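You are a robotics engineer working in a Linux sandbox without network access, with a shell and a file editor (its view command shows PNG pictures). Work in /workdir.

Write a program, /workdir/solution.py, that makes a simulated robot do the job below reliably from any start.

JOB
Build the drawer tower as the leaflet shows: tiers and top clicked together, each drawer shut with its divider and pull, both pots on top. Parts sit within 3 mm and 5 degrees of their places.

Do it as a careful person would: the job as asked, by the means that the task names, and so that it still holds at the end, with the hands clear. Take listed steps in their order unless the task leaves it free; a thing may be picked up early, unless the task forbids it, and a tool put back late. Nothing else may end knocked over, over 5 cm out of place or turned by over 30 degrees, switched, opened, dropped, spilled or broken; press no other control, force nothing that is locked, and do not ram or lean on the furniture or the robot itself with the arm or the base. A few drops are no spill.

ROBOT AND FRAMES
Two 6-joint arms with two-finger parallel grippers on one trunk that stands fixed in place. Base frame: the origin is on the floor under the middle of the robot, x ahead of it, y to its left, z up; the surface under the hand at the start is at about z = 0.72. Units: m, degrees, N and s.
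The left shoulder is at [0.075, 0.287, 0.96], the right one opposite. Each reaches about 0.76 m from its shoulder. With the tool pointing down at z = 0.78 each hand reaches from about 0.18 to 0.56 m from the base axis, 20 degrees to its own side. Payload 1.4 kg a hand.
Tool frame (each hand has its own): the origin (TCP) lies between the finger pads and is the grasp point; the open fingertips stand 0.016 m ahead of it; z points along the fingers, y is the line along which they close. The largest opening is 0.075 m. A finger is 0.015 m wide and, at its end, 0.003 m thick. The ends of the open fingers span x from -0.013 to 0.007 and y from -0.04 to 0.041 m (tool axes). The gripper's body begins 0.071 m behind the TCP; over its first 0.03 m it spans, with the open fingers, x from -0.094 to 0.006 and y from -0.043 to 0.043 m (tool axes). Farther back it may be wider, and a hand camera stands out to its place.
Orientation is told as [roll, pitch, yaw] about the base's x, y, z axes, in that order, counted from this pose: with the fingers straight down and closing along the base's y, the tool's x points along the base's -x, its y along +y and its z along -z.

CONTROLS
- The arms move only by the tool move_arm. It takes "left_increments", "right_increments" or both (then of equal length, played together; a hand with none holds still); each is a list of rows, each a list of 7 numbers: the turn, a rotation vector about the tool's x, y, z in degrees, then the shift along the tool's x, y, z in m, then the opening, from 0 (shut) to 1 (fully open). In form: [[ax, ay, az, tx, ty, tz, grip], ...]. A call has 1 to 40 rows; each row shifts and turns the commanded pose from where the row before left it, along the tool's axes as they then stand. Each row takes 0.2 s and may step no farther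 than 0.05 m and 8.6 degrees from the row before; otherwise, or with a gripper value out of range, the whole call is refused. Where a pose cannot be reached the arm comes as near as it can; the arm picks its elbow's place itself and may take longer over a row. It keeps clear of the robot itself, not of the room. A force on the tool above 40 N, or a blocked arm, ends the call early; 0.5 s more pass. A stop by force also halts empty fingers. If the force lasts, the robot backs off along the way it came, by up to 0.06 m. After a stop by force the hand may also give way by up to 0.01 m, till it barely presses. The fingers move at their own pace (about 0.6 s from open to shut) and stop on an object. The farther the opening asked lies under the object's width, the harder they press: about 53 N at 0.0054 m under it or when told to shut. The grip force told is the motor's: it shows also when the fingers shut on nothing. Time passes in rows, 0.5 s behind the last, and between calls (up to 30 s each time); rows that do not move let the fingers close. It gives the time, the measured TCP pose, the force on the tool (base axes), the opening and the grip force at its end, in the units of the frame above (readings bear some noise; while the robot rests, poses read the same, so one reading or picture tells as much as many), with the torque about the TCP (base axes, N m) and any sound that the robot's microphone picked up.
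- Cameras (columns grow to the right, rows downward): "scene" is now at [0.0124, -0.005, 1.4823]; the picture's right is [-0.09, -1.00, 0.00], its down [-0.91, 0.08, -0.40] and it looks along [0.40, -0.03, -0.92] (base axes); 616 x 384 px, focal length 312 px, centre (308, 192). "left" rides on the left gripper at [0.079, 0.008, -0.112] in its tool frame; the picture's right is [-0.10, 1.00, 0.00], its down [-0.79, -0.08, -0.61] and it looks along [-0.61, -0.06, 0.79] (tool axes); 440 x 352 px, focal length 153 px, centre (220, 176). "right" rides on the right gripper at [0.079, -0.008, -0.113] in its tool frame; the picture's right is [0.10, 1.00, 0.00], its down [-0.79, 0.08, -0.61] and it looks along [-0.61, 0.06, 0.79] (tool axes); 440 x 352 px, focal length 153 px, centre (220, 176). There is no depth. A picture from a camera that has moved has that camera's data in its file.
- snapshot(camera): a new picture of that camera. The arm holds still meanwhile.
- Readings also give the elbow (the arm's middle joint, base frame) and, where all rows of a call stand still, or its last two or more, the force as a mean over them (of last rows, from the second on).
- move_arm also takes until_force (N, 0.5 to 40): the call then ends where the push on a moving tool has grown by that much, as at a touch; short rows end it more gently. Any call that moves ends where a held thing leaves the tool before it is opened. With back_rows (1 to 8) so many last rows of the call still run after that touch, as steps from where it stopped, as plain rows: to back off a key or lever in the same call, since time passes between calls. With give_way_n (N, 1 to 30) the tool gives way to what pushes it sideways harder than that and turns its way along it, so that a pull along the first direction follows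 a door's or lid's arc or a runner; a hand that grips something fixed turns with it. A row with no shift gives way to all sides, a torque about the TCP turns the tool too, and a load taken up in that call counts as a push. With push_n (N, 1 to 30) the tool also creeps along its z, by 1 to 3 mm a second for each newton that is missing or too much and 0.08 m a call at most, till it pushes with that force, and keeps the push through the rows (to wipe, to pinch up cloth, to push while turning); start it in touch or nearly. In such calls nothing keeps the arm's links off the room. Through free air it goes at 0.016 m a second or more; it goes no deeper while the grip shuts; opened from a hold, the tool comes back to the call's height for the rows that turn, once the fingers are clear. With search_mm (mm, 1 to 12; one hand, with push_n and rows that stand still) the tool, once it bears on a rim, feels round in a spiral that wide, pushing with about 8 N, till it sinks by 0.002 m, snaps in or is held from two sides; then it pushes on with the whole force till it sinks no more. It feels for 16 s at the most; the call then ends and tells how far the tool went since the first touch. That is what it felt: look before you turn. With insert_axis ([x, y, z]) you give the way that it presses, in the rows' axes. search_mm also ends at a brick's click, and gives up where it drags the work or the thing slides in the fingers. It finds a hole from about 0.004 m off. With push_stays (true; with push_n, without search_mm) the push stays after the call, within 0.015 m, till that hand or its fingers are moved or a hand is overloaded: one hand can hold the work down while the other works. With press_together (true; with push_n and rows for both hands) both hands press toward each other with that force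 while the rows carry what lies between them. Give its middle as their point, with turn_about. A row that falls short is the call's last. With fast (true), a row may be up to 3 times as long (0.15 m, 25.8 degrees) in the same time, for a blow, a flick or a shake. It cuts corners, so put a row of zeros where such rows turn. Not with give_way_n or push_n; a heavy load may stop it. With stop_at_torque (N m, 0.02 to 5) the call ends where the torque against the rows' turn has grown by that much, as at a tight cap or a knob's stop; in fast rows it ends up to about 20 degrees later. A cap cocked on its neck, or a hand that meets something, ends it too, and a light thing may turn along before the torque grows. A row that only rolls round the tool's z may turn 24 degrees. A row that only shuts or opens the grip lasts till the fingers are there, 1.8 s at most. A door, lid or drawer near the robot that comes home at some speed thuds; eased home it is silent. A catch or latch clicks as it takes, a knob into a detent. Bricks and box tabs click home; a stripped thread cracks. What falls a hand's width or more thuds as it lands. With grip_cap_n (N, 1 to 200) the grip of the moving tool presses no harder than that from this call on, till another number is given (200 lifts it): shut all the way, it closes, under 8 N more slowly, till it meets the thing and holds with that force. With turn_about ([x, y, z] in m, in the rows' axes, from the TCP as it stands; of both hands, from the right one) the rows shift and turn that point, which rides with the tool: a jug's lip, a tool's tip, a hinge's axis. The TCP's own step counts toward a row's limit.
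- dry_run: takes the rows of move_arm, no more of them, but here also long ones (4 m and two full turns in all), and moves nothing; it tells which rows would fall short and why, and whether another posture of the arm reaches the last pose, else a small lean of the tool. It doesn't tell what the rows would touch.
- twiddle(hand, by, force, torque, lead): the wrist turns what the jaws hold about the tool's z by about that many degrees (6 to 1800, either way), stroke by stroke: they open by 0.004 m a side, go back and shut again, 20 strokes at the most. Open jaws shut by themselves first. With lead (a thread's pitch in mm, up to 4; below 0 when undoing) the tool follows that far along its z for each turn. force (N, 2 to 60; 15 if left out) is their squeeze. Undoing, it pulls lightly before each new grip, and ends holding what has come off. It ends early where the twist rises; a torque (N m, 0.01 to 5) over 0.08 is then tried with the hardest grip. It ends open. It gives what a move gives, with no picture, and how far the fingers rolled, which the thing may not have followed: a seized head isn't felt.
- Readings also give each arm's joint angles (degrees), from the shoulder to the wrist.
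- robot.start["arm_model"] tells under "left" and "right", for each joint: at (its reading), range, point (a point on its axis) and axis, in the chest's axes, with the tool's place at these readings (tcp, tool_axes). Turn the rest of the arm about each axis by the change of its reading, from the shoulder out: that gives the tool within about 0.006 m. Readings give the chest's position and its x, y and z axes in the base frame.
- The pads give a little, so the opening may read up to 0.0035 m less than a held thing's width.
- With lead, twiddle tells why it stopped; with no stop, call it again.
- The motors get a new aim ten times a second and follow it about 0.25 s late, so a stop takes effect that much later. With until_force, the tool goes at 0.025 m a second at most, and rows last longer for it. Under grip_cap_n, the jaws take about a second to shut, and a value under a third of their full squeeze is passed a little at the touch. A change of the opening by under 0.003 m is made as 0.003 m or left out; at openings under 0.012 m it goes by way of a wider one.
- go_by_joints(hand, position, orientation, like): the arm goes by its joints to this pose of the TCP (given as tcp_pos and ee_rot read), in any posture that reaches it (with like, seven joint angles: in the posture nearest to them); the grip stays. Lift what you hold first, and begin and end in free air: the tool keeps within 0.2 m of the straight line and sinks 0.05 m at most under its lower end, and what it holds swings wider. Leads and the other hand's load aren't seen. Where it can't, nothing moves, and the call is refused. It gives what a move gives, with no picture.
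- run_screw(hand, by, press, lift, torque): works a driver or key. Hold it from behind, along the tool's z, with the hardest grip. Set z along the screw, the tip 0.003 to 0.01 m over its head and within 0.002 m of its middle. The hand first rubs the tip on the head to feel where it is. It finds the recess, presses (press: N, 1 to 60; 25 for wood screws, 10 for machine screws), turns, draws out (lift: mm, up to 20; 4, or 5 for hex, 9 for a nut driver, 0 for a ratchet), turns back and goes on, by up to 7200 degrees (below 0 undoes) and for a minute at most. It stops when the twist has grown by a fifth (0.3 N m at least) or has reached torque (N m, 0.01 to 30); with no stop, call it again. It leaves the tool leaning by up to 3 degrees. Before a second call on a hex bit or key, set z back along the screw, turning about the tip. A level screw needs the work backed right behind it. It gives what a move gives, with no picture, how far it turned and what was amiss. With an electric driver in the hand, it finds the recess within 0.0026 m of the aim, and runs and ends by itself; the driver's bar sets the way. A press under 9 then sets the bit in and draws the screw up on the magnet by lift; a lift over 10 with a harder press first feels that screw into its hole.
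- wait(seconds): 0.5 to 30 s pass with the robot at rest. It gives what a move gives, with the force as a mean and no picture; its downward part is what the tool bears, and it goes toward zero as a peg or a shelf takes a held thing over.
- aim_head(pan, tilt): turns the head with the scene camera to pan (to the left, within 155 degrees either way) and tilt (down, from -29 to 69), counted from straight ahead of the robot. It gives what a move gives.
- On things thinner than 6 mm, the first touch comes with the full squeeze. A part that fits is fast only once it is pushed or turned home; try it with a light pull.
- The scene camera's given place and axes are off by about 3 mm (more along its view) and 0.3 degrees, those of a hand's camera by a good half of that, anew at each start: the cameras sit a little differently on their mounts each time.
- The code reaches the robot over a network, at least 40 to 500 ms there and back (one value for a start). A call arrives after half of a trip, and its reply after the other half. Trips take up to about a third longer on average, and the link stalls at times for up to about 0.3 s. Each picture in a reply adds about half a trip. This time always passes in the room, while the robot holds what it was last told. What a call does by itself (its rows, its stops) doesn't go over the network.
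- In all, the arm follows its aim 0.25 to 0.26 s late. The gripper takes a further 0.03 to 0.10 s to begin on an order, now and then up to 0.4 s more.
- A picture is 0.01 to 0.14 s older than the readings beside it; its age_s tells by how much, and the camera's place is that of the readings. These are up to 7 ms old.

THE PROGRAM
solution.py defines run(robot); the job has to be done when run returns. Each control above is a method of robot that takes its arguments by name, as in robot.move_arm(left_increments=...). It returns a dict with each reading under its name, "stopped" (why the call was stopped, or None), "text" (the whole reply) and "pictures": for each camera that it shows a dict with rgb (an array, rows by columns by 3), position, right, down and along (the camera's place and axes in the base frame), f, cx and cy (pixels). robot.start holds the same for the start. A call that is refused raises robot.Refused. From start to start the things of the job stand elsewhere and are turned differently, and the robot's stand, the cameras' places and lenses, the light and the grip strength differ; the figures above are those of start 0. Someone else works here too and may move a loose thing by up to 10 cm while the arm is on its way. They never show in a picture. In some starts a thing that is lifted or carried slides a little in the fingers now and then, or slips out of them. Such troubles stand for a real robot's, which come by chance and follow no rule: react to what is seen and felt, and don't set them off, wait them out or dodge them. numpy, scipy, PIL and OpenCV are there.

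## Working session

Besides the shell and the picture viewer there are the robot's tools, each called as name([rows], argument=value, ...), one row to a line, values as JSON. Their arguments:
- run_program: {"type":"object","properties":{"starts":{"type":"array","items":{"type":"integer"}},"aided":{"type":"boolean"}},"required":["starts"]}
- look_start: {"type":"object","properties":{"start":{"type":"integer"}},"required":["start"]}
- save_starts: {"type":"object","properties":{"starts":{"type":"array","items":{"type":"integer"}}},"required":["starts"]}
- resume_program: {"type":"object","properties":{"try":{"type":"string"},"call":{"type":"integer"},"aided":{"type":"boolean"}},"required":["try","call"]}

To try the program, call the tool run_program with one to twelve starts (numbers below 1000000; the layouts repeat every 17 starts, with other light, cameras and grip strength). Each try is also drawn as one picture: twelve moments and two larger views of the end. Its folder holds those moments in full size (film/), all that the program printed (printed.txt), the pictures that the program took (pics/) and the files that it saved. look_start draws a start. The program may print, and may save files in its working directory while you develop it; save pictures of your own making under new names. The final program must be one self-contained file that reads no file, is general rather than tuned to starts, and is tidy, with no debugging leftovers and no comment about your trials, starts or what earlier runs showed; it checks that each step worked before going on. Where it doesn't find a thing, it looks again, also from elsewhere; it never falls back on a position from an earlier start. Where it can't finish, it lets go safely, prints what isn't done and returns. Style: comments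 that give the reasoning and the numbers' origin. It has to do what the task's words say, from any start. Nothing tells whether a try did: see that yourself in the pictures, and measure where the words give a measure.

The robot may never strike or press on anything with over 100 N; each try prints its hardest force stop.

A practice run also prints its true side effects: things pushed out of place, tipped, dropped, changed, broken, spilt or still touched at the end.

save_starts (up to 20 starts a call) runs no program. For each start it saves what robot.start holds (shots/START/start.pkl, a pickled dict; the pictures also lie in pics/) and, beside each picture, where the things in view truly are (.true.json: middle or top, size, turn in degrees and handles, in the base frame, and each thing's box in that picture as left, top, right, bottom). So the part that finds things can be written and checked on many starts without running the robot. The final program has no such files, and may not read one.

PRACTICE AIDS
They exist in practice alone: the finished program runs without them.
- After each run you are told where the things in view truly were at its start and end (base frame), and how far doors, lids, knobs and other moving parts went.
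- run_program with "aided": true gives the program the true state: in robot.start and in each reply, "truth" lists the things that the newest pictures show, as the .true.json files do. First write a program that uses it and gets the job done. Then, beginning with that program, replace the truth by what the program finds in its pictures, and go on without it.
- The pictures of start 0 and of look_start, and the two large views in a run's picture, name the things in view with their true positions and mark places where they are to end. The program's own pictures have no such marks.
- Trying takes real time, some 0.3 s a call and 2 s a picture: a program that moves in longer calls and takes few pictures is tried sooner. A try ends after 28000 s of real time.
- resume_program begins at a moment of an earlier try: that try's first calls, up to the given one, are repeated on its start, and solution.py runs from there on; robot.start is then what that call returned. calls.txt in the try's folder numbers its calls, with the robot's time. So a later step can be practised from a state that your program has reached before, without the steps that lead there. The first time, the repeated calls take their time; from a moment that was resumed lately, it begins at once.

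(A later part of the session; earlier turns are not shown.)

```bash
cd /workdir && cat src/50_bench.py
```

```text
# ---------------------------------------------------------------------------------------------
# The bench: what stands where.
# ---------------------------------------------------------------------------------------------

BOARD_TOP = 0.726  # the table's 0.72 and the board's 6 mm
BOARD_HALF = np.array([0.175, 0.45])
FAIR_SCORE, FAIR_SUPPORT = 0.42, 0.62  # below these, a search or a fit has not met the thing itself
GOOD_SUPPORT = 0.7
PAD_PLANE = pose(axes=turn((np.pi / 2, 0, 0)))


def standing(mm, degrees):
    """The deviations of something that stands flat."""
    return spread((mm, mm, 0.1), (0.05, 0.05, degrees))


def evidence_of(sets):
    return sum(edges.evidence() for edges in sets.values())


class Bench:
    def __init__(self, robot):
        self.robot, self.belief = robot, Belief()
        self.arms = [Arm(robot, self.belief, side) for side in ('left', 'right')]
        self.head = Frame(self.belief, camera_pose(robot.start['pictures']['scene']), spread((3, 3, 4), 0.3))
        self.tiers = [Thing(self.belief, colour + ' tier', TIER, colour) for colour in ('purple', 'pink', 'teal')]
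        self.drawers = [Thing(self.belief, 'drawer', DRAWER, 'grey') for _ in self.tiers]
        self.pulls = [Thing(self.belief, 'pull', PULL, 'yellow') for _ in self.tiers]
        self.dividers = [Thing(self.belief, 'divider', DIVIDER, 'blue') for _ in self.tiers]
        self.tray = Thing(self.belief, 'top tray', TRAY, 'purple')
        self.pot = Thing(self.belief, 'clip pot', POT, 'green')
        self.cup = Thing(self.belief, 'pen cup', CUP, 'orange')
        self.things = [*self.tiers, self.tray, *self.drawers, self.pot, self.cup, *self.dividers, *self.pulls]
        self.belief.set(self.belief.values)
        self.board, self.fixed, self.light = None, [(PLATE, np.eye(4), None)], {}

    def loose(self):
        return [thing for thing in self.things if thing.found and not thing.carrier and not thing.built]

    def obstacles(self, besides=()):
        return [thing.solid for thing in self.things if thing.found and thing not in besides] + self.fixed

    def solids_besides(self, things):
        return self.obstacles(things) + [solid for arm in self.arms for solid in arm.solids()]

    def view(self, picture, frame):
        """Until the board is found, the middle of the arms' reach is taken to be mostly board."""
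        view = View(picture, frame)
        pixels = np.mgrid[4:view.rgb.shape[1]:8, 4:view.rgb.shape[0]:8].reshape(2, -1).T
        points = view.on_level(pixels, BOARD_TOP)
        if self.board is None:
            pixels = pixels[(np.abs(points[:, :2] - (0.42, 0)) < (0.11, 0.35)).all(1)]
        else:
            pixels = pixels[self.off_board(points) < -0.01]
        free = view.first_hits(pixels, self.solids_besides(()))[1] < 0
        self.light[frame] = view.light_on(pixels[free]) or self.light.get(frame, (np.float32(0), 50))
        view.sort_colours(*self.light[frame])
        return view

    def overview(self):
        return self.view(self.robot.snapshot(camera='scene')['pictures']['scene'], self.head)

    def close_view(self, arm):
        return self.view(arm.picture(), arm.camera)

    @staticmethod
    def plan_view(view, colour, z):
        """A grid of 4 mm cells over the table at height z, and the share of a colour in each."""
        x, y = np.meshgrid(np.arange(0.08, 0.80, 4 * MM), np.arange(-0.72, 0.72, 4 * MM), indexing='ij')
        points = np.dstack([x, y, np.full_like(x, z)])
        pixels = view.project(points)
        return points, lookup(view.share[colour], pixels) * view.inside(pixels, 0)

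    def find_board(self, view):
        """Its far edge and its ends are always in sight; the near edge may lie under the plate."""
        points, share = self.plan_view(view, 'board', BOARD_TOP)
        mask = cv2.morphologyEx((share > 0.5).astype(np.uint8), cv2.MORPH_OPEN, np.ones((3, 3)))
        _, labels, stats, _ = cv2.connectedComponentsWithStats(cv2.morphologyEx(mask, cv2.MORPH_CLOSE, np.ones((5, 5))))
        ahead = np.bincount(labels[np.abs(points[..., 1]) < 0.3], minlength=len(stats))
        cells = points[labels == 1 + ahead[1:].argmax()][:, :2]
        angle = np.radians((cv2.minAreaRect(cells.astype(np.float32))[2] + 45) % 90 - 45)
        R = turn((0, 0, angle))[:2, :2]
        low, high = np.percentile(cells @ R, (0.3, 99.7), axis=0)
        self.board = upright(*(R @ (high[0] - BOARD_HALF[0], (low[1] + high[1]) / 2)), BOARD_TOP, angle)
        self.fixed.append((LEAFLET, self.board, None))

    def off_board(self, points):
        return (np.abs(carry(inverse(self.board), points)[..., :2]) - BOARD_HALF).max(-1)

    def seeds(self, view, thing, beyond):
        """Spots, up to so far beyond the board, under blobs of the thing's colour that nothing else explains."""
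        shape = thing.shape
        points, share = self.plan_view(view, thing.colour, BOARD_TOP + shape.middle[2])
        outside = self.off_board(points)
        share[outside > -0.005] *= 1 - share[(outside > 0.01) & (outside < 0.08)].mean() ** 0.5  # the table may have that colour
        size = max(3, int(0.7 * (shape.high - shape.low)[:2].min() / (4 * MM)) | 1)
        level = cv2.blur(share.astype(np.float32), (size, size))
        chosen = (level > 0.3) & (outside < beyond)
        points, level = points[chosen], level[chosen]
        if len(points):
            solids = self.obstacles([thing])
            depth, owner, _ = view.first_hits(view.project(points), solids)
            explained = np.array([solid is LEAFLET or colour == thing.colour for solid, _, colour in solids] + [False])
            level[explained[owner] & (depth < np.linalg.norm(points - view.eye, axis=1) + 0.03)] = 0
        spots = []
        while len(points) and level.max() > 0 and len(spots) < 8:
            spots.append(points[level.argmax()])
            level[np.linalg.norm(points - spots[-1], axis=1) < 0.6 * shape.radius + 0.012] = 0
        return spots

    def match(self, view, thing, spot, radius):
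        """The best score and pose of the thing standing near a spot, turned any way."""
        T = upright(*spot[:2], BOARD_TOP)
        stand_in = SimpleNamespace(shape=thing.shape, colour=thing.colour, pose=T)
        step = np.clip(3 * view.pixel_size(T[:3, 3]) / thing.shape.radius, 3 * DEG, 12 * DEG)
        turns = np.linspace(0, thing.shape.period, int(thing.shape.period / step) + 1, endpoint=False)
        score, guess = search(view, [stand_in], self.solids_besides([thing]), T, radius, turns)[0]
        return score, guess @ T

    def adopt(self, view, thing, T, whole):
        """Fits the thing from pose T, and from the same turned half round, since most parts look much
        alike that way. Keeps the better one if the picture bears out that share of the whole thing."""
        before, results = self.belief.snapshot(), []
        for half_turns in range(2 if thing.shape.period > np.pi else 1):
            thing.put(T @ upright(0, 0, 0, half_turns * np.pi), standing(5, 6 if thing.shape.period > DEG else 0.1))
            edges = fit(view, [thing], self.solids_besides).get(thing)
            if edges and min(edges.support(), edges.hits().mean()) > FAIR_SUPPORT and edges.border.sum() > 8 \
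                    and edges.hits().sum() > whole * len(Edges(view, thing, thing.pose, [])):
                results.append((edges.evidence(), self.belief.snapshot()))
            self.belief.restore(before)
        if results:
            self.belief.restore(max(results, key=lambda result: result[0])[1])
            thing.found = True
        return bool(results)

    def survey(self, view, things, beyond=0.02):
        """Looks for these things anywhere in a picture. Returns those that it met."""
        met = []
        for colour in dict.fromkeys(thing.colour for thing in things):
            wanted = [thing for thing in things if thing.colour == colour]
            kinds = {thing.shape: thing for thing in wanted}.values()
            matches = [(*self.match(view, kind, spot, 0.4 * kind.shape.radius + 0.008), kind.shape)
                       for kind in kinds for spot in self.seeds(view, kind, beyond)]
            for score, T, shape in sorted(matches, key=lambda match: -match[0]):
                thing = next((thing for thing in wanted if thing.shape is shape and thing not in met), None)
                if thing and score > FAIR_SCORE and view.inside(view.project(T[:3, 3]), 25) and not self.taken(thing, T) \
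                        and self.adopt(view, thing, T, 0.65):
                    met.append(thing)
        return met

    def taken(self, thing, T):
        """Whether a part of the same colour is known to stand in that very place."""
        return any(np.linalg.norm((other.pose - T)[:3, 3]) < 0.45 * (thing.shape.radius + other.shape.radius)
                   for other in self.things if other.found and other is not thing and other.colour == thing.colour)

    def align(self, view, things):
        """Fits things that are uncertain as one body. Returns the Edges of those that the picture bears out."""
        lead, guesses, sets = things[0], {}, {}
        # A held part can only slide between the pads, a standing one only on the board.
        pivot = lead.carrier.pose @ PAD_PLANE if isinstance(lead.carrier, Hand) else lead.pose
        doubt = lead.doubt(view.frame)
        shift, twist, pixel = doubt[:3].max(), np.linalg.norm(doubt[3:] * pivot[:3, 2]), view.pixel_size(pivot[:3, 3])
        if shift + twist * lead.shape.radius > 1.5 * pixel:
            steps = min(int(3 * twist * lead.shape.radius / (2 * pixel)), 10)
            turns = np.linspace(-3, 3, 2 * steps + 1) * twist * (steps > 0)
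            guesses = {lead: search(view, things[:3], self.solids_besides(things[:3]), pivot, 3.5 * shift + pixel, turns)[0][1]}
        before = self.belief.snapshot()
        while things:
            sets = fit(view, things, self.solids_besides, guesses, (4, 3, 2, 1.5, 1) if guesses else (3, 2, 1.5, 1))
            weak = sorted((edges.support(), i) for i, edges in enumerate(map(sets.get, things)) if edges)
            if not weak or weak[0][0] > GOOD_SUPPORT:
                return sets
            self.belief.restore(before)
            things = things[:weak[0][1]] + things[weak[0][1] + 1:]
        return {}

    def track(self, view, things):
        """Like align; but unless they fit very well, also tries whether they have slipped or been pushed."""
        before = self.belief.snapshot()
        sets = self.align(view, things)
        if sets and all(edges.hits().mean() > 0.8 for edges in sets.values()):
            return sets
        unmoved, body = self.belief.snapshot(), things[0].body()
        self.belief.restore(before)
        if isinstance(body.carrier, Hand):
            across = np.abs(body.local[1, :3])
            body.loosen(spread((3, 3, 5), 5) * np.r_[1 - across, across])
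        else:
            body.loosen(standing(5, 3))
        shifted = self.align(view, things)
        if evidence_of(shifted) > 1.15 * evidence_of(sets) + 5:
            return shifted
        self.belief.restore(unmoved)
        return sets

    def observe(self, view, wanted=(), besides=()):
        """Fits the big parts near by, which tell where the camera is, and then the wanted things.
        Returns the Edges of those that the picture bears out."""
        def in_sight(thing):
            middle = carry(thing.pose, thing.shape.middle)
            return view.inside(view.project(middle), 0) and 0 < view.local(middle)[2] and view.pixel_size(middle) < 3.5 * MM

        bodies = {}
        for thing in wanted:
            bodies.setdefault(thing.body(), []).append(thing)
        marks = [thing for thing in self.marks() if in_sight(thing) and thing.body() not in [*bodies, *besides]]
        marks.sort(key=lambda thing: np.linalg.norm(thing.pose[:3, 3] - view.eye))
        sets = self.align(view, marks[:4]) if marks else {}
        for things in bodies.values():
            sets.update(self.track(view, things))
        return sets

    def marks(self):
        """The big parts that stand still and are not covered up, the highest first."""
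        covered = [thing.carrier for thing in (*self.tiers, self.tray) if thing.carrier]
        marks = [thing for thing in (*self.tiers, self.tray) if thing.found and (thing.built or not thing.carrier)]
        marks += [thing for thing in self.drawers if thing.found and (thing.built or not thing.carrier) and thing.carrier not in covered]
        return sorted(marks, key=lambda thing: -thing.pose[2, 3] - 0.02 * (thing.shape is not DRAWER))

    def tower(self):
        return [thing for thing in self.marks() if thing.built]

    def moved_things(self, view):
        """The loose parts in whose place the picture shows bare board."""
        moved_away = []
        for thing in self.loose():
            pixels = view.project(carry(thing.pose, (thing.shape.outline + thing.shape.middle / 5) / 1.2))
            owner = view.first_hits(pixels, [thing.solid] + self.solids_besides([thing]))[1]
            shown = pixels[(owner == 0) & view.inside(pixels)]
            if len(shown) > 0.5 * len(pixels) and lookup(view.share['board'], shown).mean() > 0.55:
                moved_away.append(thing)
        return moved_away
```

```bash
cd /workdir && cat src/60_planner.py
```

```text
# ---------------------------------------------------------------------------------------------
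# Planning: grasps, free places and routes.
# ---------------------------------------------------------------------------------------------

TIP = 0.016  # from the TCP to the fingertips
X, Y, Z = np.eye(3)
LEANS = np.radians([0, 15, -15, 30, -30, 42, -42])
FINGER_SKIN = {side: FINGERS[side].skin(5 * MM) for side in (-1, 1)}
BODY_SKIN = np.vstack([PALM.skin(20 * MM), STALK.skin(15 * MM)])
WAYS_UP = sorted(itertools.product([0 * Z, *circle(0.025, 0, 8), *circle(0.06, 0, 8), *circle(0.12, 0, 8)], np.radians([0, 12, 24, 36])),
                 key=lambda way: np.linalg.norm(way[0]) + 0.15 * way[1])

Grasp = namedtuple('Grasp', 'pose width opening cost')  # the tool's pose is told in the part's frame
Move = namedtuple('Move', 'arm grasp goal skew')


def gripper_skin(opening):
    return np.vstack([FINGER_SKIN[side] + Y * side * opening / 2 for side in (-1, 1)] + [BODY_SKIN])


def pinches(shape, top, along, width, depth, spots=(0,), leans=LEANS, gaps=(8,), cost=0.0):
    """Grasps from above (sizes in mm) of a wall that runs through the point top. The tool may lean
    only within the wall's plane, or the pads would not lie flat."""
    grasps = []
    for spot, lean, gap, x in itertools.product(spots, leans, gaps, (along, -along)):
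        R = turn(lean * np.cross(x, Z)) @ np.c_[x, np.cross(x, Z), -Z]
        tool = pose((top + spot * along - (depth - 6 * np.sin(abs(lean))) * Z) * MM - TIP * R[:, 2], R)
        opening = (width + 2 * gap) * MM
        nearly_shut = np.vstack([carry(tool, gripper_skin((width + 2) * MM)) + error * MM * along for error in (-2, 2)])
        if shape.distance(carry(tool, gripper_skin(opening))).min() > 1.9 * MM and shape.distance(nearly_shut).min() > 0.5 * MM:
            penalty = cost + (lean / (35 * DEG)) ** 2 + (max(gaps) - gap) / 4
            grasps.append(Grasp(tool, width * MM, opening, penalty))
    return grasps


def skewed(grasp, angle):
    """A grasp with the pads tipped against the part's faces; the squeeze then tips the part with them."""
    return grasp._replace(pose=grasp.pose @ turned_about(0.6 * TIP * Z, angle * X),
                          opening=min(grasp.opening + 0.015 * abs(angle), FULL_OPENING))


def all_grasps():
    sides = (-1, 1)
    grasps = {
        TIER: [g for s in sides for g in pinches(TIER, (s * 47.5, 0, 44), Y, 9, 25, (-12, 5, 22), gaps=(8, 5))]
        + pinches(TIER, (0, 59.75, 44), X, 4.5, 22, (-10, 10), gaps=(8, 5), cost=0.5),
        TRAY: [g for s in sides for g in pinches(TRAY, (s * 50.5, 0, 21), Y, 3, 10, (s * 8, s * 24), gaps=(7, 5))
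               + pinches(TRAY, (0, s * 60.5, 21), X, 3, 10, (s * 16, s * 24), gaps=(7, 5), cost=0.3)],
        DRAWER: pinches(DRAWER, (0, -57.9, 35), X, 3, 11, (-19, 19), gaps=(7, 5))
        + pinches(DRAWER, (0, -57.9, 35), X, 3, 20, (-22, 22), gaps=(7, 5))
        + pinches(DRAWER, (0, 57.9, 35), X, 3, 20, (-8, 8), gaps=(7, 5))
        + [g for s in sides for g in pinches(DRAWER, (s * 40.9, 0, 35), Y, 3, 16, (-10, -24, 32), gaps=(7, 5))],
        PULL: pinches(PULL, (0, 0, 19), X, 24, 15, gaps=(7, 5)) + pinches(PULL, (0, -8.5, 19), Y, 16, 15, gaps=(7, 5))
        + pinches(PULL, (0, 7, 19), Y, 30, 15, gaps=(7, 5)),
        DIVIDER: pinches(DIVIDER, (0, 0, 30), X, 3, 13, (-8, 0, 8), gaps=(7,)),
        POT: [g for along in (X, Y) for g in pinches(POT, (0, 0, 34), along, 40, 18, gaps=(8, 5))],
        CUP: [g for angle in np.arange(0, 180, 22.5) * DEG
              for g in pinches(CUP, (0, 0, 60), turn(angle * Z) @ X, 44, 24, gaps=(8, 5))],
    }
    return grasps


def clearance(points, obstacles, enough=0.03):
    """The least distance of some points from the obstacles and the board, if it is less than enough."""
    least = min(enough, points[:, 2].min() - BOARD_TOP)
    for solid, T, _ in obstacles:
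        local = carry(inverse(T), points)
        local = local[((local > solid.low - enough) & (local < solid.high + enough)).all(1)]
        if len(local):
            least = min(least, solid.distance(local).min())
    return least


def posture_cost(arm, tools):
    """Inf out of reach; grows near the joints' limits and as the elbow straightens (at 14 degrees)."""
    angles, margin = arm.hand.solve(tools)
    cost = (np.maximum(18 * DEG - margin, 0) / (10 * DEG)) ** 2 + (np.maximum(55 * DEG - angles[:, 2], 0) / (20 * DEG)) ** 2
    return np.where((margin > 6 * DEG) & (angles[:, 2] > 27 * DEG), cost, np.inf)


def grasp_costs(arm, poses, grasps, rise):
    """For each pose of a part and each grasp: the cost of being there, and that much above."""
    tools = (np.asarray(poses)[:, None] @ np.array([grasp.pose for grasp in grasps])).reshape(-1, 4, 4)
    costs = np.full(len(tools), np.inf)
    wrists = tools[:, :3, 3] - 0.2 * tools[:, :3, 2]
    near = np.flatnonzero(np.linalg.norm(wrists - arm.chain.points[0], axis=1) < 0.6)
    if len(near):
        costs[near] = np.maximum(posture_cost(arm, tools[near]), posture_cost(arm, pose(rise * Z) @ tools[near]))
    return costs.reshape(len(poses), -1) + [grasp.cost / 2 for grasp in grasps]


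class Planner:
    def __init__(self, bench):
        self.bench, self.grasps = bench, all_grasps()

    def crowding(self, thing, T, grasp, rise):
        """Inf if the gripper, open or shut, would touch something at a grasp or above; else a small cost."""
        points = carry(T @ grasp.pose, np.vstack([gripper_skin(grasp.opening), gripper_skin(grasp.width)]))
        room = clearance(np.vstack([points + Z * rise * k / 3 for k in range(4)]), self.bench.obstacles([thing]))
        return max(0.0, 1 - room / (6 * MM)) if room > 1.5 * MM else np.inf

    def holds(self, thing, T, grasps, rise, arms=None):
        """The costs of all the ways to hold a part at pose T, by (arm, index of the grasp)."""
        crowding = functools.cache(lambda index: self.crowding(thing, T, grasps[index], rise))
        costs = {(arm, index): cost + crowding(index) for arm in arms or self.bench.arms
                 for index, cost in enumerate(grasp_costs(arm, [T], grasps, rise)[0]) if np.isfinite(cost)}
        return {way: cost for way, cost in costs.items() if np.isfinite(cost)}

    def room_map(self, besides, reserved=()):
        """Returns a function that tells how far points on the board are from all that stands there."""
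        corner, cell = np.array([0.0, -0.8]), 4 * MM
        free = np.ones((200, 400), np.uint8)
        for solid, T, _ in [*self.bench.obstacles(besides), *reserved]:
            if solid is not PLATE:
                outline = (carry(T, np.vstack(solid.lumps))[:, :2] - corner) / cell
                cv2.fillConvexPoly(free, cv2.convexHull(outline[:, ::-1].round().astype(np.int32)), 0)
        room = cv2.distanceTransform(free, cv2.DIST_L2, 5) * cell
        return lambda points: lookup(room, (points[..., 1::-1] - corner[::-1]) / cell)

    def free_poses(self, thing, reserved=(), pitch=0.025):
        """Poses on the board where the part would stand clear of everything, with a cost for tight ones."""
        shape, board = thing.shape, self.bench.board
        half = (shape.high - shape.low)[:2] / 2
        footprint = np.array([(x, y, 0) for x in np.linspace(-1, 1, 7) for y in np.linspace(-1, 1, 7)]) * np.r_[half, 0]
        spots = itertools.product(*(np.arange(-size, size, pitch) for size in BOARD_HALF))
        turns = np.arange(0, shape.period - 1e-6, 22.5 * DEG)
        poses = np.array([board @ upright(x, y, 0) for x, y in spots])[:, None] @ [upright(0, 0, 0, a) for a in turns]
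        poses = poses.reshape(-1, 4, 4)
        points = footprint @ poses[:, :3, :3].swapaxes(1, 2) + poses[:, None, :3, 3]
        room = self.room_map([thing], reserved)(points).min(1)
        # It may overhang a little, but not stand where the plate hides it.
        good = (room > 0.012) & (self.bench.off_board(points).max(1) < 0.25 * half.min()) & (poses[:, 0, 3] > 0.235)
        return poses[good], np.maximum(1 - room[good] / 0.03, 0)

    def ways_to_take(self, thing):
        """The costs of the ways to get hold of a part, and the least skew that allows any."""
        grasps = self.grasps[thing.shape]
        for arm in self.bench.arms:
            if arm.held is thing:
                return {(arm, next(i for i, grasp in enumerate(grasps) if grasp is arm.grasp)): 0.0}, 0.0
        for skew in np.radians([0, 14, -14, 24, -24, 33, -33]):
            ways = self.holds(thing, thing.pose, [skewed(grasp, skew) for grasp in grasps], thing.shape.high[2] * 0.5 + 0.02)
            if ways:
                return ways, skew
        return {}, 0.0

    def in_the_way(self, thing):
        """A loose neighbour without which the part could be taken, or None."""
        def distance(other):
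            return np.linalg.norm((other.pose - thing.pose)[:3, 3]) - other.shape.radius

        for other in sorted(self.bench.loose(), key=distance):
            if other is not thing and other.shape is not DIVIDER and distance(other) < 0.2 and self.ways_to_take(other)[0]:
                other.found = False
                ways, other.found = self.ways_to_take(thing)[0], True
                if ways:
                    return other
        return None

    def plan(self, thing, goals, rise, reserved=()):
        """The next move toward one of the goals: straight there, or else to a free place where
        a better grasp can be had. Without goals, just to a free place."""
        grasps = self.grasps[thing.shape]
        starts, skew = self.ways_to_take(thing)
        ends = {}
        for goal in goals:
            for (arm, index), cost in self.holds(thing, goal, grasps, rise).items():
                if cost < ends.get((arm, index), (np.inf,))[0]:
                    ends[arm, index] = cost, goal
        best = min(((starts[way] + 2 * cost, Move(way[0], grasps[way[1]], goal, skew))
                    for way, (cost, goal) in ends.items() if way in starts), key=lambda o: o[0], default=(np.inf, None))
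        detour = 3.0 + 2 * min((cost for cost, _ in ends.values()), default=0)
        if not starts or (goals and not ends) or thing.shape is DIVIDER or best[0] < detour + min(starts.values()):
            return best[1]

        poses, costs = self.free_poses(thing, reserved)
        if not len(poses):
            return best[1]
        costs = costs + 2 * np.linalg.norm(poses[:, :3, 3] - thing.pose[:3, 3], axis=1)
        nearest = np.min([np.linalg.norm(poses[:, :2, 3] - arm.chain.points[0, :2], axis=1) for arm in self.bench.arms], 0)
        costs += 10 * np.maximum(nearest - 0.38, 0)
        chosen = np.random.default_rng(0).permutation(len(poses))[:500]
        poses, costs = poses[chosen], costs[chosen]

        def leg(ways):
            ways = sorted(ways, key=ways.get)[:14]
            return ways, np.hstack([grasp_costs(arm, poses, [grasps[index]], 0.04) for arm, index in ways])

        first, down = leg(starts)
        down += [starts[way] for way in first]
        second, up = leg({way: cost for way, (cost, _) in ends.items()}) if goals else ([], np.zeros((len(poses), 1)))
        up += [2 * ends[way][0] for way in second] or 0
        totals = 3.0 + costs + down.min(1) + up.min(1)
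        for i in np.argsort(totals)[:40]:
            if totals[i] >= best[0]:
                break
            arm, index = first[down[i].argmin()]
            total = totals[i] + self.crowding(thing, poses[i], grasps[index], 0.04)
            if goals:
                total += self.crowding(thing, poses[i], grasps[second[up[i].argmin()][1]], 0.04)
            if total < best[0]:
                best = total, Move(arm, grasps[index], poses[i], skew)
        return best[1]

    def route(self, arm, goal):
        """Angles from where the arm is to the goal's angles, rising no higher than it must; or None."""
        points = gripper_skin(arm.reading('gripper_width'))
        if arm.held:
            points = np.vstack([points, carry(arm.held.local, arm.held.shape.outline)])
        riders = [thing for thing in self.bench.things if thing.rides_on(arm.hand)]
        obstacles = self.bench.obstacles(riders)
        for other in self.bench.arms:
            obstacles = obstacles + (other.solids() if other is not arm else [])
        ends = np.array([arm.hand.angles, goal])
        tools = arm.hand.poses(ends)
        room = np.array([clearance(carry(T, points), obstacles) for T in tools])

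        def clear(a, b, widening):
            """Next to its ends a route can't have more room than they have; from there it widens to 2 cm."""
            steps = np.linspace(a, b, int(np.abs(b - a).max() / (2 * DEG)) + 2)
            return arm.hand.margins(steps[1:-1] if len(steps) > 2 else steps[1:]).min() >= 0 and all(
                clearance(carry(T, points), obstacles) >= min(0.02, *(room - 2 * MM + widening * distances(tools, T)))
                for T in arm.hand.poses(steps))

        @functools.cache
        def way_up(k, height, widening):
            """Straight up from an end if that can be; else aslant, or leaning to reach farther."""
            T = lifted(tools[k], max(0, height - tools[k][2, 3]))
            across = np.cross(unit(np.r_[T[:2, 3] - arm.chain.points[0, :2], 0]), Z)
            angles, margin = arm.hand.solve([moved(T, np.r_[shift, lean * across]) for shift, lean in WAYS_UP], ends[k])
            return next((up for up in angles[(margin > 2 * DEG) & (angles[:, 2] > 24 * DEG)][:20]
                         if clear(ends[k], up, widening)), None)

        # Loose parts may have been moved, so all but short ways lead over the tallest of them.
        low = min(T[2, 3] for T in tools)
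        if np.linalg.norm((tools[0] - tools[1])[:2, 3]) > 0.04:
            low = max(low, *(T[2, 3] - carry(T, points)[:, 2].min() + BOARD_TOP + CUP.high[2] + 0.02 for T in tools))
        middle = arm.hand.solve([pose((0.32, arm.chain.points[0, 1] * 0.7, 0.99), FINGERS_DOWN)])[0][0]
        for widening, via, height in itertools.product((0.1, 0), ([], [middle]), np.arange(low, max(1.03, low + 0.01), 0.03)):
            path = [way_up(0, height, widening), *via, way_up(1, height, widening)]
            if all(angles is not None for angles in path) and all(clear(a, b, widening) for a, b in zip(path, path[1:])):
                path = [ends[0], *path, goal]
                return [b for a, b in zip(path, path[1:]) if np.abs(b - a).max() > 1e-3] or [goal]
        return None

    def viewpoints(self, arm, target, distance=0.2):
        """Angles, the easiest first, from which the hand's camera sees a point well from above."""
        sight = unit(turn(14 * DEG * Y) @ arm.mount[:3, 2])  # a little beyond the fingertips
        tools = []
        for yaw, lean, pitch in itertools.product(np.arange(0, 360, 30) * DEG, (0, 20 * DEG), (0, 20 * DEG, 35 * DEG)):
            outward = unit(np.r_[target[:2] - arm.chain.points[0, :2], 0])
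            R = turn(pitch * np.cross(outward, Z)) @ turn(yaw * Z) @ FINGERS_DOWN @ turn(lean * Y)
            tools.append(pose(target - R @ (sight * distance + arm.mount[:3, 3]), R))
        tools = np.array(tools)
        costs = posture_cost(arm, tools) + 3 * (1 + tools[:, 2, :3] @ sight)
        points, obstacles = gripper_skin(arm.opening), self.bench.obstacles()
        order = [i for i in np.argsort(costs) if np.isfinite(costs[i]) and clearance(carry(tools[i], points), obstacles) > 0.02]
        return [(costs[i], angles) for i, angles in zip(order, arm.hand.solve(tools[order])[0])] if order else []
```

```bash
cd /workdir && cat src/70_handling.py
```

```text
# ---------------------------------------------------------------------------------------------
# Handling: looking, taking and putting down.
# ---------------------------------------------------------------------------------------------

class Setback(Exception):
    """A step did not go as planned; it is taken up again from what is then seen."""


def above(thing, tool, gap):
    """The tool's pose, lifted until the fingertips are that far above the part."""
    top = carry(thing.pose, thing.shape.outline)[:, 2].max()
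    return lifted(tool, top + gap - carry(tool, TIP * Z)[2])


class Handling:
    def __init__(self, robot):
        self.bench = Bench(robot)
        self.planner = Planner(self.bench)
        self.parked = set()

    def travel(self, arm, angles, opening=None):
        """Only one arm is over the board at a time."""
        for other in self.bench.arms:
            if other is not arm:
                self.park(other)
        self.parked.discard(arm)
        self.go(arm, angles, opening)

    def go(self, arm, angles, opening=None):
        arm.regain_step()
        path = self.planner.route(arm, angles)
        if path is None:
            raise Setback('there is no free way')
        arm.opening = arm.opening if opening is None else opening
        if not arm.follow(path):
            raise Setback('the arm was stopped on its way')
        self.check_grip(arm)

    def travel_to(self, arm, tool, opening=None):
        angles, margin = arm.hand.solve([tool])
        if margin[0] < 0:
            raise Setback('out of reach')
        self.travel(arm, angles[0], opening)

    def park(self, arm):
        """Beside the board and high up, where the arm hides nothing from the head's camera."""
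        if arm not in self.parked:
            place = pose((0.25, np.copysign(0.42, arm.chain.points[0, 1]), 1.0), FINGERS_DOWN)
            self.go(arm, arm.hand.solve([place])[0][0])
            self.parked.add(arm)

    def slide(self, arm, *tools, **options):
        path = arm.line(*tools)
        if path is None or not arm.follow(path, **options):
            raise Setback('a straight move fell short')
        self.check_grip(arm)

    def settle(self, arm, tool, within, tries=3):
        """Each move ends about 0.6 mm off by chance, and more after a long one, so correct and read again."""
        for _ in range(tries):
            miss = motion_to(tool, arm.hand.pose)
            if np.linalg.norm(miss[:3]) + 0.03 * np.linalg.norm(miss[3:]) < within:
                break
            self.slide(arm, tool)

    def press(self, arm, angles, force):
        """Presses straight down at the fingertips, which touch at these angles."""
        tip = carry(arm.hand.poses(angles), TIP * Z)
        if not arm.follow([angles], pace=0.008, free=False, extra=[arm.give(angles, force, tip)]):
            raise Setback('the press was stopped')
        arm.in_step &= force < 24  # from about 28 N on, the robot shifts its commanded pose without a word

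    def look(self, arm, wanted=()):
        return self.bench.observe(self.bench.close_view(arm), wanted)

    def views_of(self, target, count, distance=0.2):
        """Takes a hand's camera to unlike places from which it sees a point; yields the arm each time."""
        options = [(cost, arm, angles) for arm in self.bench.arms if not arm.held
                   for cost, angles in self.planner.viewpoints(arm, target, distance)]
        return self.visit(options, count)

    def visit(self, options, count):
        visited = []
        while options and len(visited) < count:
            costs = [cost + 0.5 * (arm in self.parked) - 1.5 * min((np.linalg.norm(angles - other) for other in visited), default=0)
                     for cost, arm, angles in options]
            _, arm, angles = options.pop(int(np.argmin(costs)))
            visited.append(angles)
            self.travel(arm, angles)
            yield arm

    def take_stock(self):
        bench = self.bench
        for arm in bench.arms:
            self.park(arm)
        view = bench.overview()
        bench.find_board(view)
        bench.survey(view, bench.things)
        for arm in bench.arms:
            self.calibrate(arm)
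        self.find_missing()
        bench.fixed += [(HOLDER, divider.pose, 'wood') for divider in bench.dividers if divider.found]

    def calibrate(self, arm):
        """Pictures of the big parts from unlike postures tell how the arm's readings are off."""
        marks = self.bench.marks()
        marks.sort(key=lambda thing: np.linalg.norm(thing.pose[:2, 3] - (0.4, arm.chain.points[0, 1] / 2)))
        options = [(cost, arm, angles) for mark in marks[:4]
                   for cost, angles in self.planner.viewpoints(arm, mark.pose[:3, 3], 0.26)]
        good = 0
        for _ in self.visit(options, 6):
            good += bool(self.look(arm))
            if good == 3:
                break

    def find_missing(self):
        """Looks for the parts whose place is not known: with the head's camera, then with the hands'."""
        bench = self.bench

        def missing():
            return [thing for thing in bench.things if not thing.found]

        if missing():
            for arm in bench.arms:
                self.park(arm)
            bench.survey(bench.overview(), missing(), 0.12)
        for x, y in itertools.product((-0.11, 0.09), (-0.3, -0.1, 0.1, 0.3)):
            for arm in self.views_of(carry(bench.board, np.array([x, y, 0])), 1, 0.28) if missing() else ():
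                view = bench.close_view(arm)
                bench.observe(view)
                bench.survey(view, missing(), 0.12)

    def check_stock(self):
        for thing in self.bench.moved_things(self.bench.overview()):
            thing.found = thing.examined = False
        self.find_missing()

    def examine(self, arm, thing):
        """Finds a standing part anew in a picture from close by."""
        bench = self.bench
        view = bench.close_view(arm)
        if thing.examined and thing in bench.observe(view, [thing]):
            return True
        if not thing.examined:
            bench.observe(view, besides=[thing])
        score, T = bench.match(view, thing, thing.pose[:3, 3], 0.012)
        thing.examined = (score > FAIR_SCORE and bench.adopt(view, thing, T, 0.3)) or bool(bench.survey(view, [thing], 0.12))
        return thing.examined

    def inspect(self, thing):
        if not any(self.examine(arm, thing) for arm in self.views_of(carry(thing.pose, thing.shape.middle), 2)):
            thing.found = False
            raise Setback(f'the {thing.name} is not in its place')

    def take(self, thing, choose):
        """Picks a standing part up, by the move that choose() gives (if any) once the part has been seen closely."""
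        if thing.shape is PULL and not thing.examined:  # too small for the head's camera to tell its turn
            self.inspect(thing)
        for _ in range(4):
            move = choose()
            if move is None:
                return None
            arm, approach, believed = move.arm, skewed(move.grasp, move.skew), thing.pose
            self.travel_to(arm, above(thing, thing.pose @ approach.pose, 0.02), approach.opening)
            if not self.examine(arm, thing):
                self.inspect(thing)
                continue
            thing.turn_nearest_to(believed)
            if np.abs(motion_to(thing.pose, believed) / spread(8, 8)).max() < 1:
                self.grasp(arm, thing, move.grasp, move.skew)
                return move
        raise Setback(f'the {thing.name} was elsewhere each time')

    def grasp(self, arm, thing, grasp, skew):
        """Takes the part and lifts it a little."""
        approach = skewed(grasp, skew)
        tool = thing.pose @ approach.pose
        self.slide(arm, above(thing, tool, 0.005), tool)
        self.settle(arm, tool, 1.5 * MM)
        error = motion_to(inverse(arm.hand.pose) @ thing.pose @ approach.pose, np.eye(4))
        if skew:  # a hard grip would jam the part against the board or in its holder
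            arm.grip(0.0, grip_cap_n=6)
            self.slide(arm, lifted(tool, 0.015), pace=0.005, free=False)
        if not -4.5 * MM < arm.grip(0.0, grip_cap_n=200) - grasp.width < 2 * MM or arm.reading('gripper_width') < 1 * MM:
            arm.grip(approach.opening)
            raise Setback(f'the fingers missed the {thing.name}')
        # The pads square the part up and centre it; within their plane it stays as it stood.
        across = np.abs(grasp.pose[:3, 1])
        thing.put(arm.hand.pose @ moved(np.eye(4), error * (1, 0, 1, 0, 1, 0)) @ inverse(grasp.pose),
                  spread(0.6, 0.6) + spread(4, 4) * np.r_[1 - across, across] * abs(skew), arm.hand,
                  remembered=np.r_[1 - across, across])
        arm.held, arm.grasp = thing, grasp
        self.slide(arm, lifted(tool, 0.03))

    def release(self, arm):
        arm.grip(arm.grasp.opening)
        arm.held = None

    def watch(self, arm, others=()):
        """Looks at the held part, and at other things. Returns those that the picture bears out."""
        seen = self.look(arm, [arm.held, *others])
        self.check_grip(arm)
        return seen

    def check_grip(self, arm):
        thing = arm.held
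        if thing and arm.reading('gripper_width') < arm.grasp.width / 3:
            arm.held, thing.found, thing.examined = None, False, False
            thing.put(thing.pose, np.zeros(6))
            raise Setback(f'the {thing.name} has slipped out')

    def back_off(self, arm):
        """Straight up out of whatever the hand has got into, as far as the arm reaches."""
        if arm.hand.pose[2, 3] < 0.96:
            lines = (arm.line(lifted(arm.hand.pose, height)) for height in (0.06, 0.04, 0.025, 0.012))
            arm.follow(next((line for line in lines if line), []), pace=0.015)
        arm.regain_step()

    def put_down(self, arm, goal):
        thing = arm.held
        self.travel_to(arm, lifted(goal, 0.025) @ inverse(thing.local))
        self.watch(arm)
        tool = goal @ inverse(thing.local)
        self.slide(arm, lifted(tool, 0.006))
        self.slide(arm, lifted(tool, -0.002), free=False)
        T = thing.pose
        self.release(arm)
        thing.put(upright(*T[:2, 3], BOARD_TOP, yaw_of(T)), standing(1.5, 1.5), remembered=(1, 1, 0, 0, 0, 1))
        self.slide(arm, above(thing, arm.hand.pose, 0.02))
        if not self.examine(arm, thing):
            self.inspect(thing)
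```

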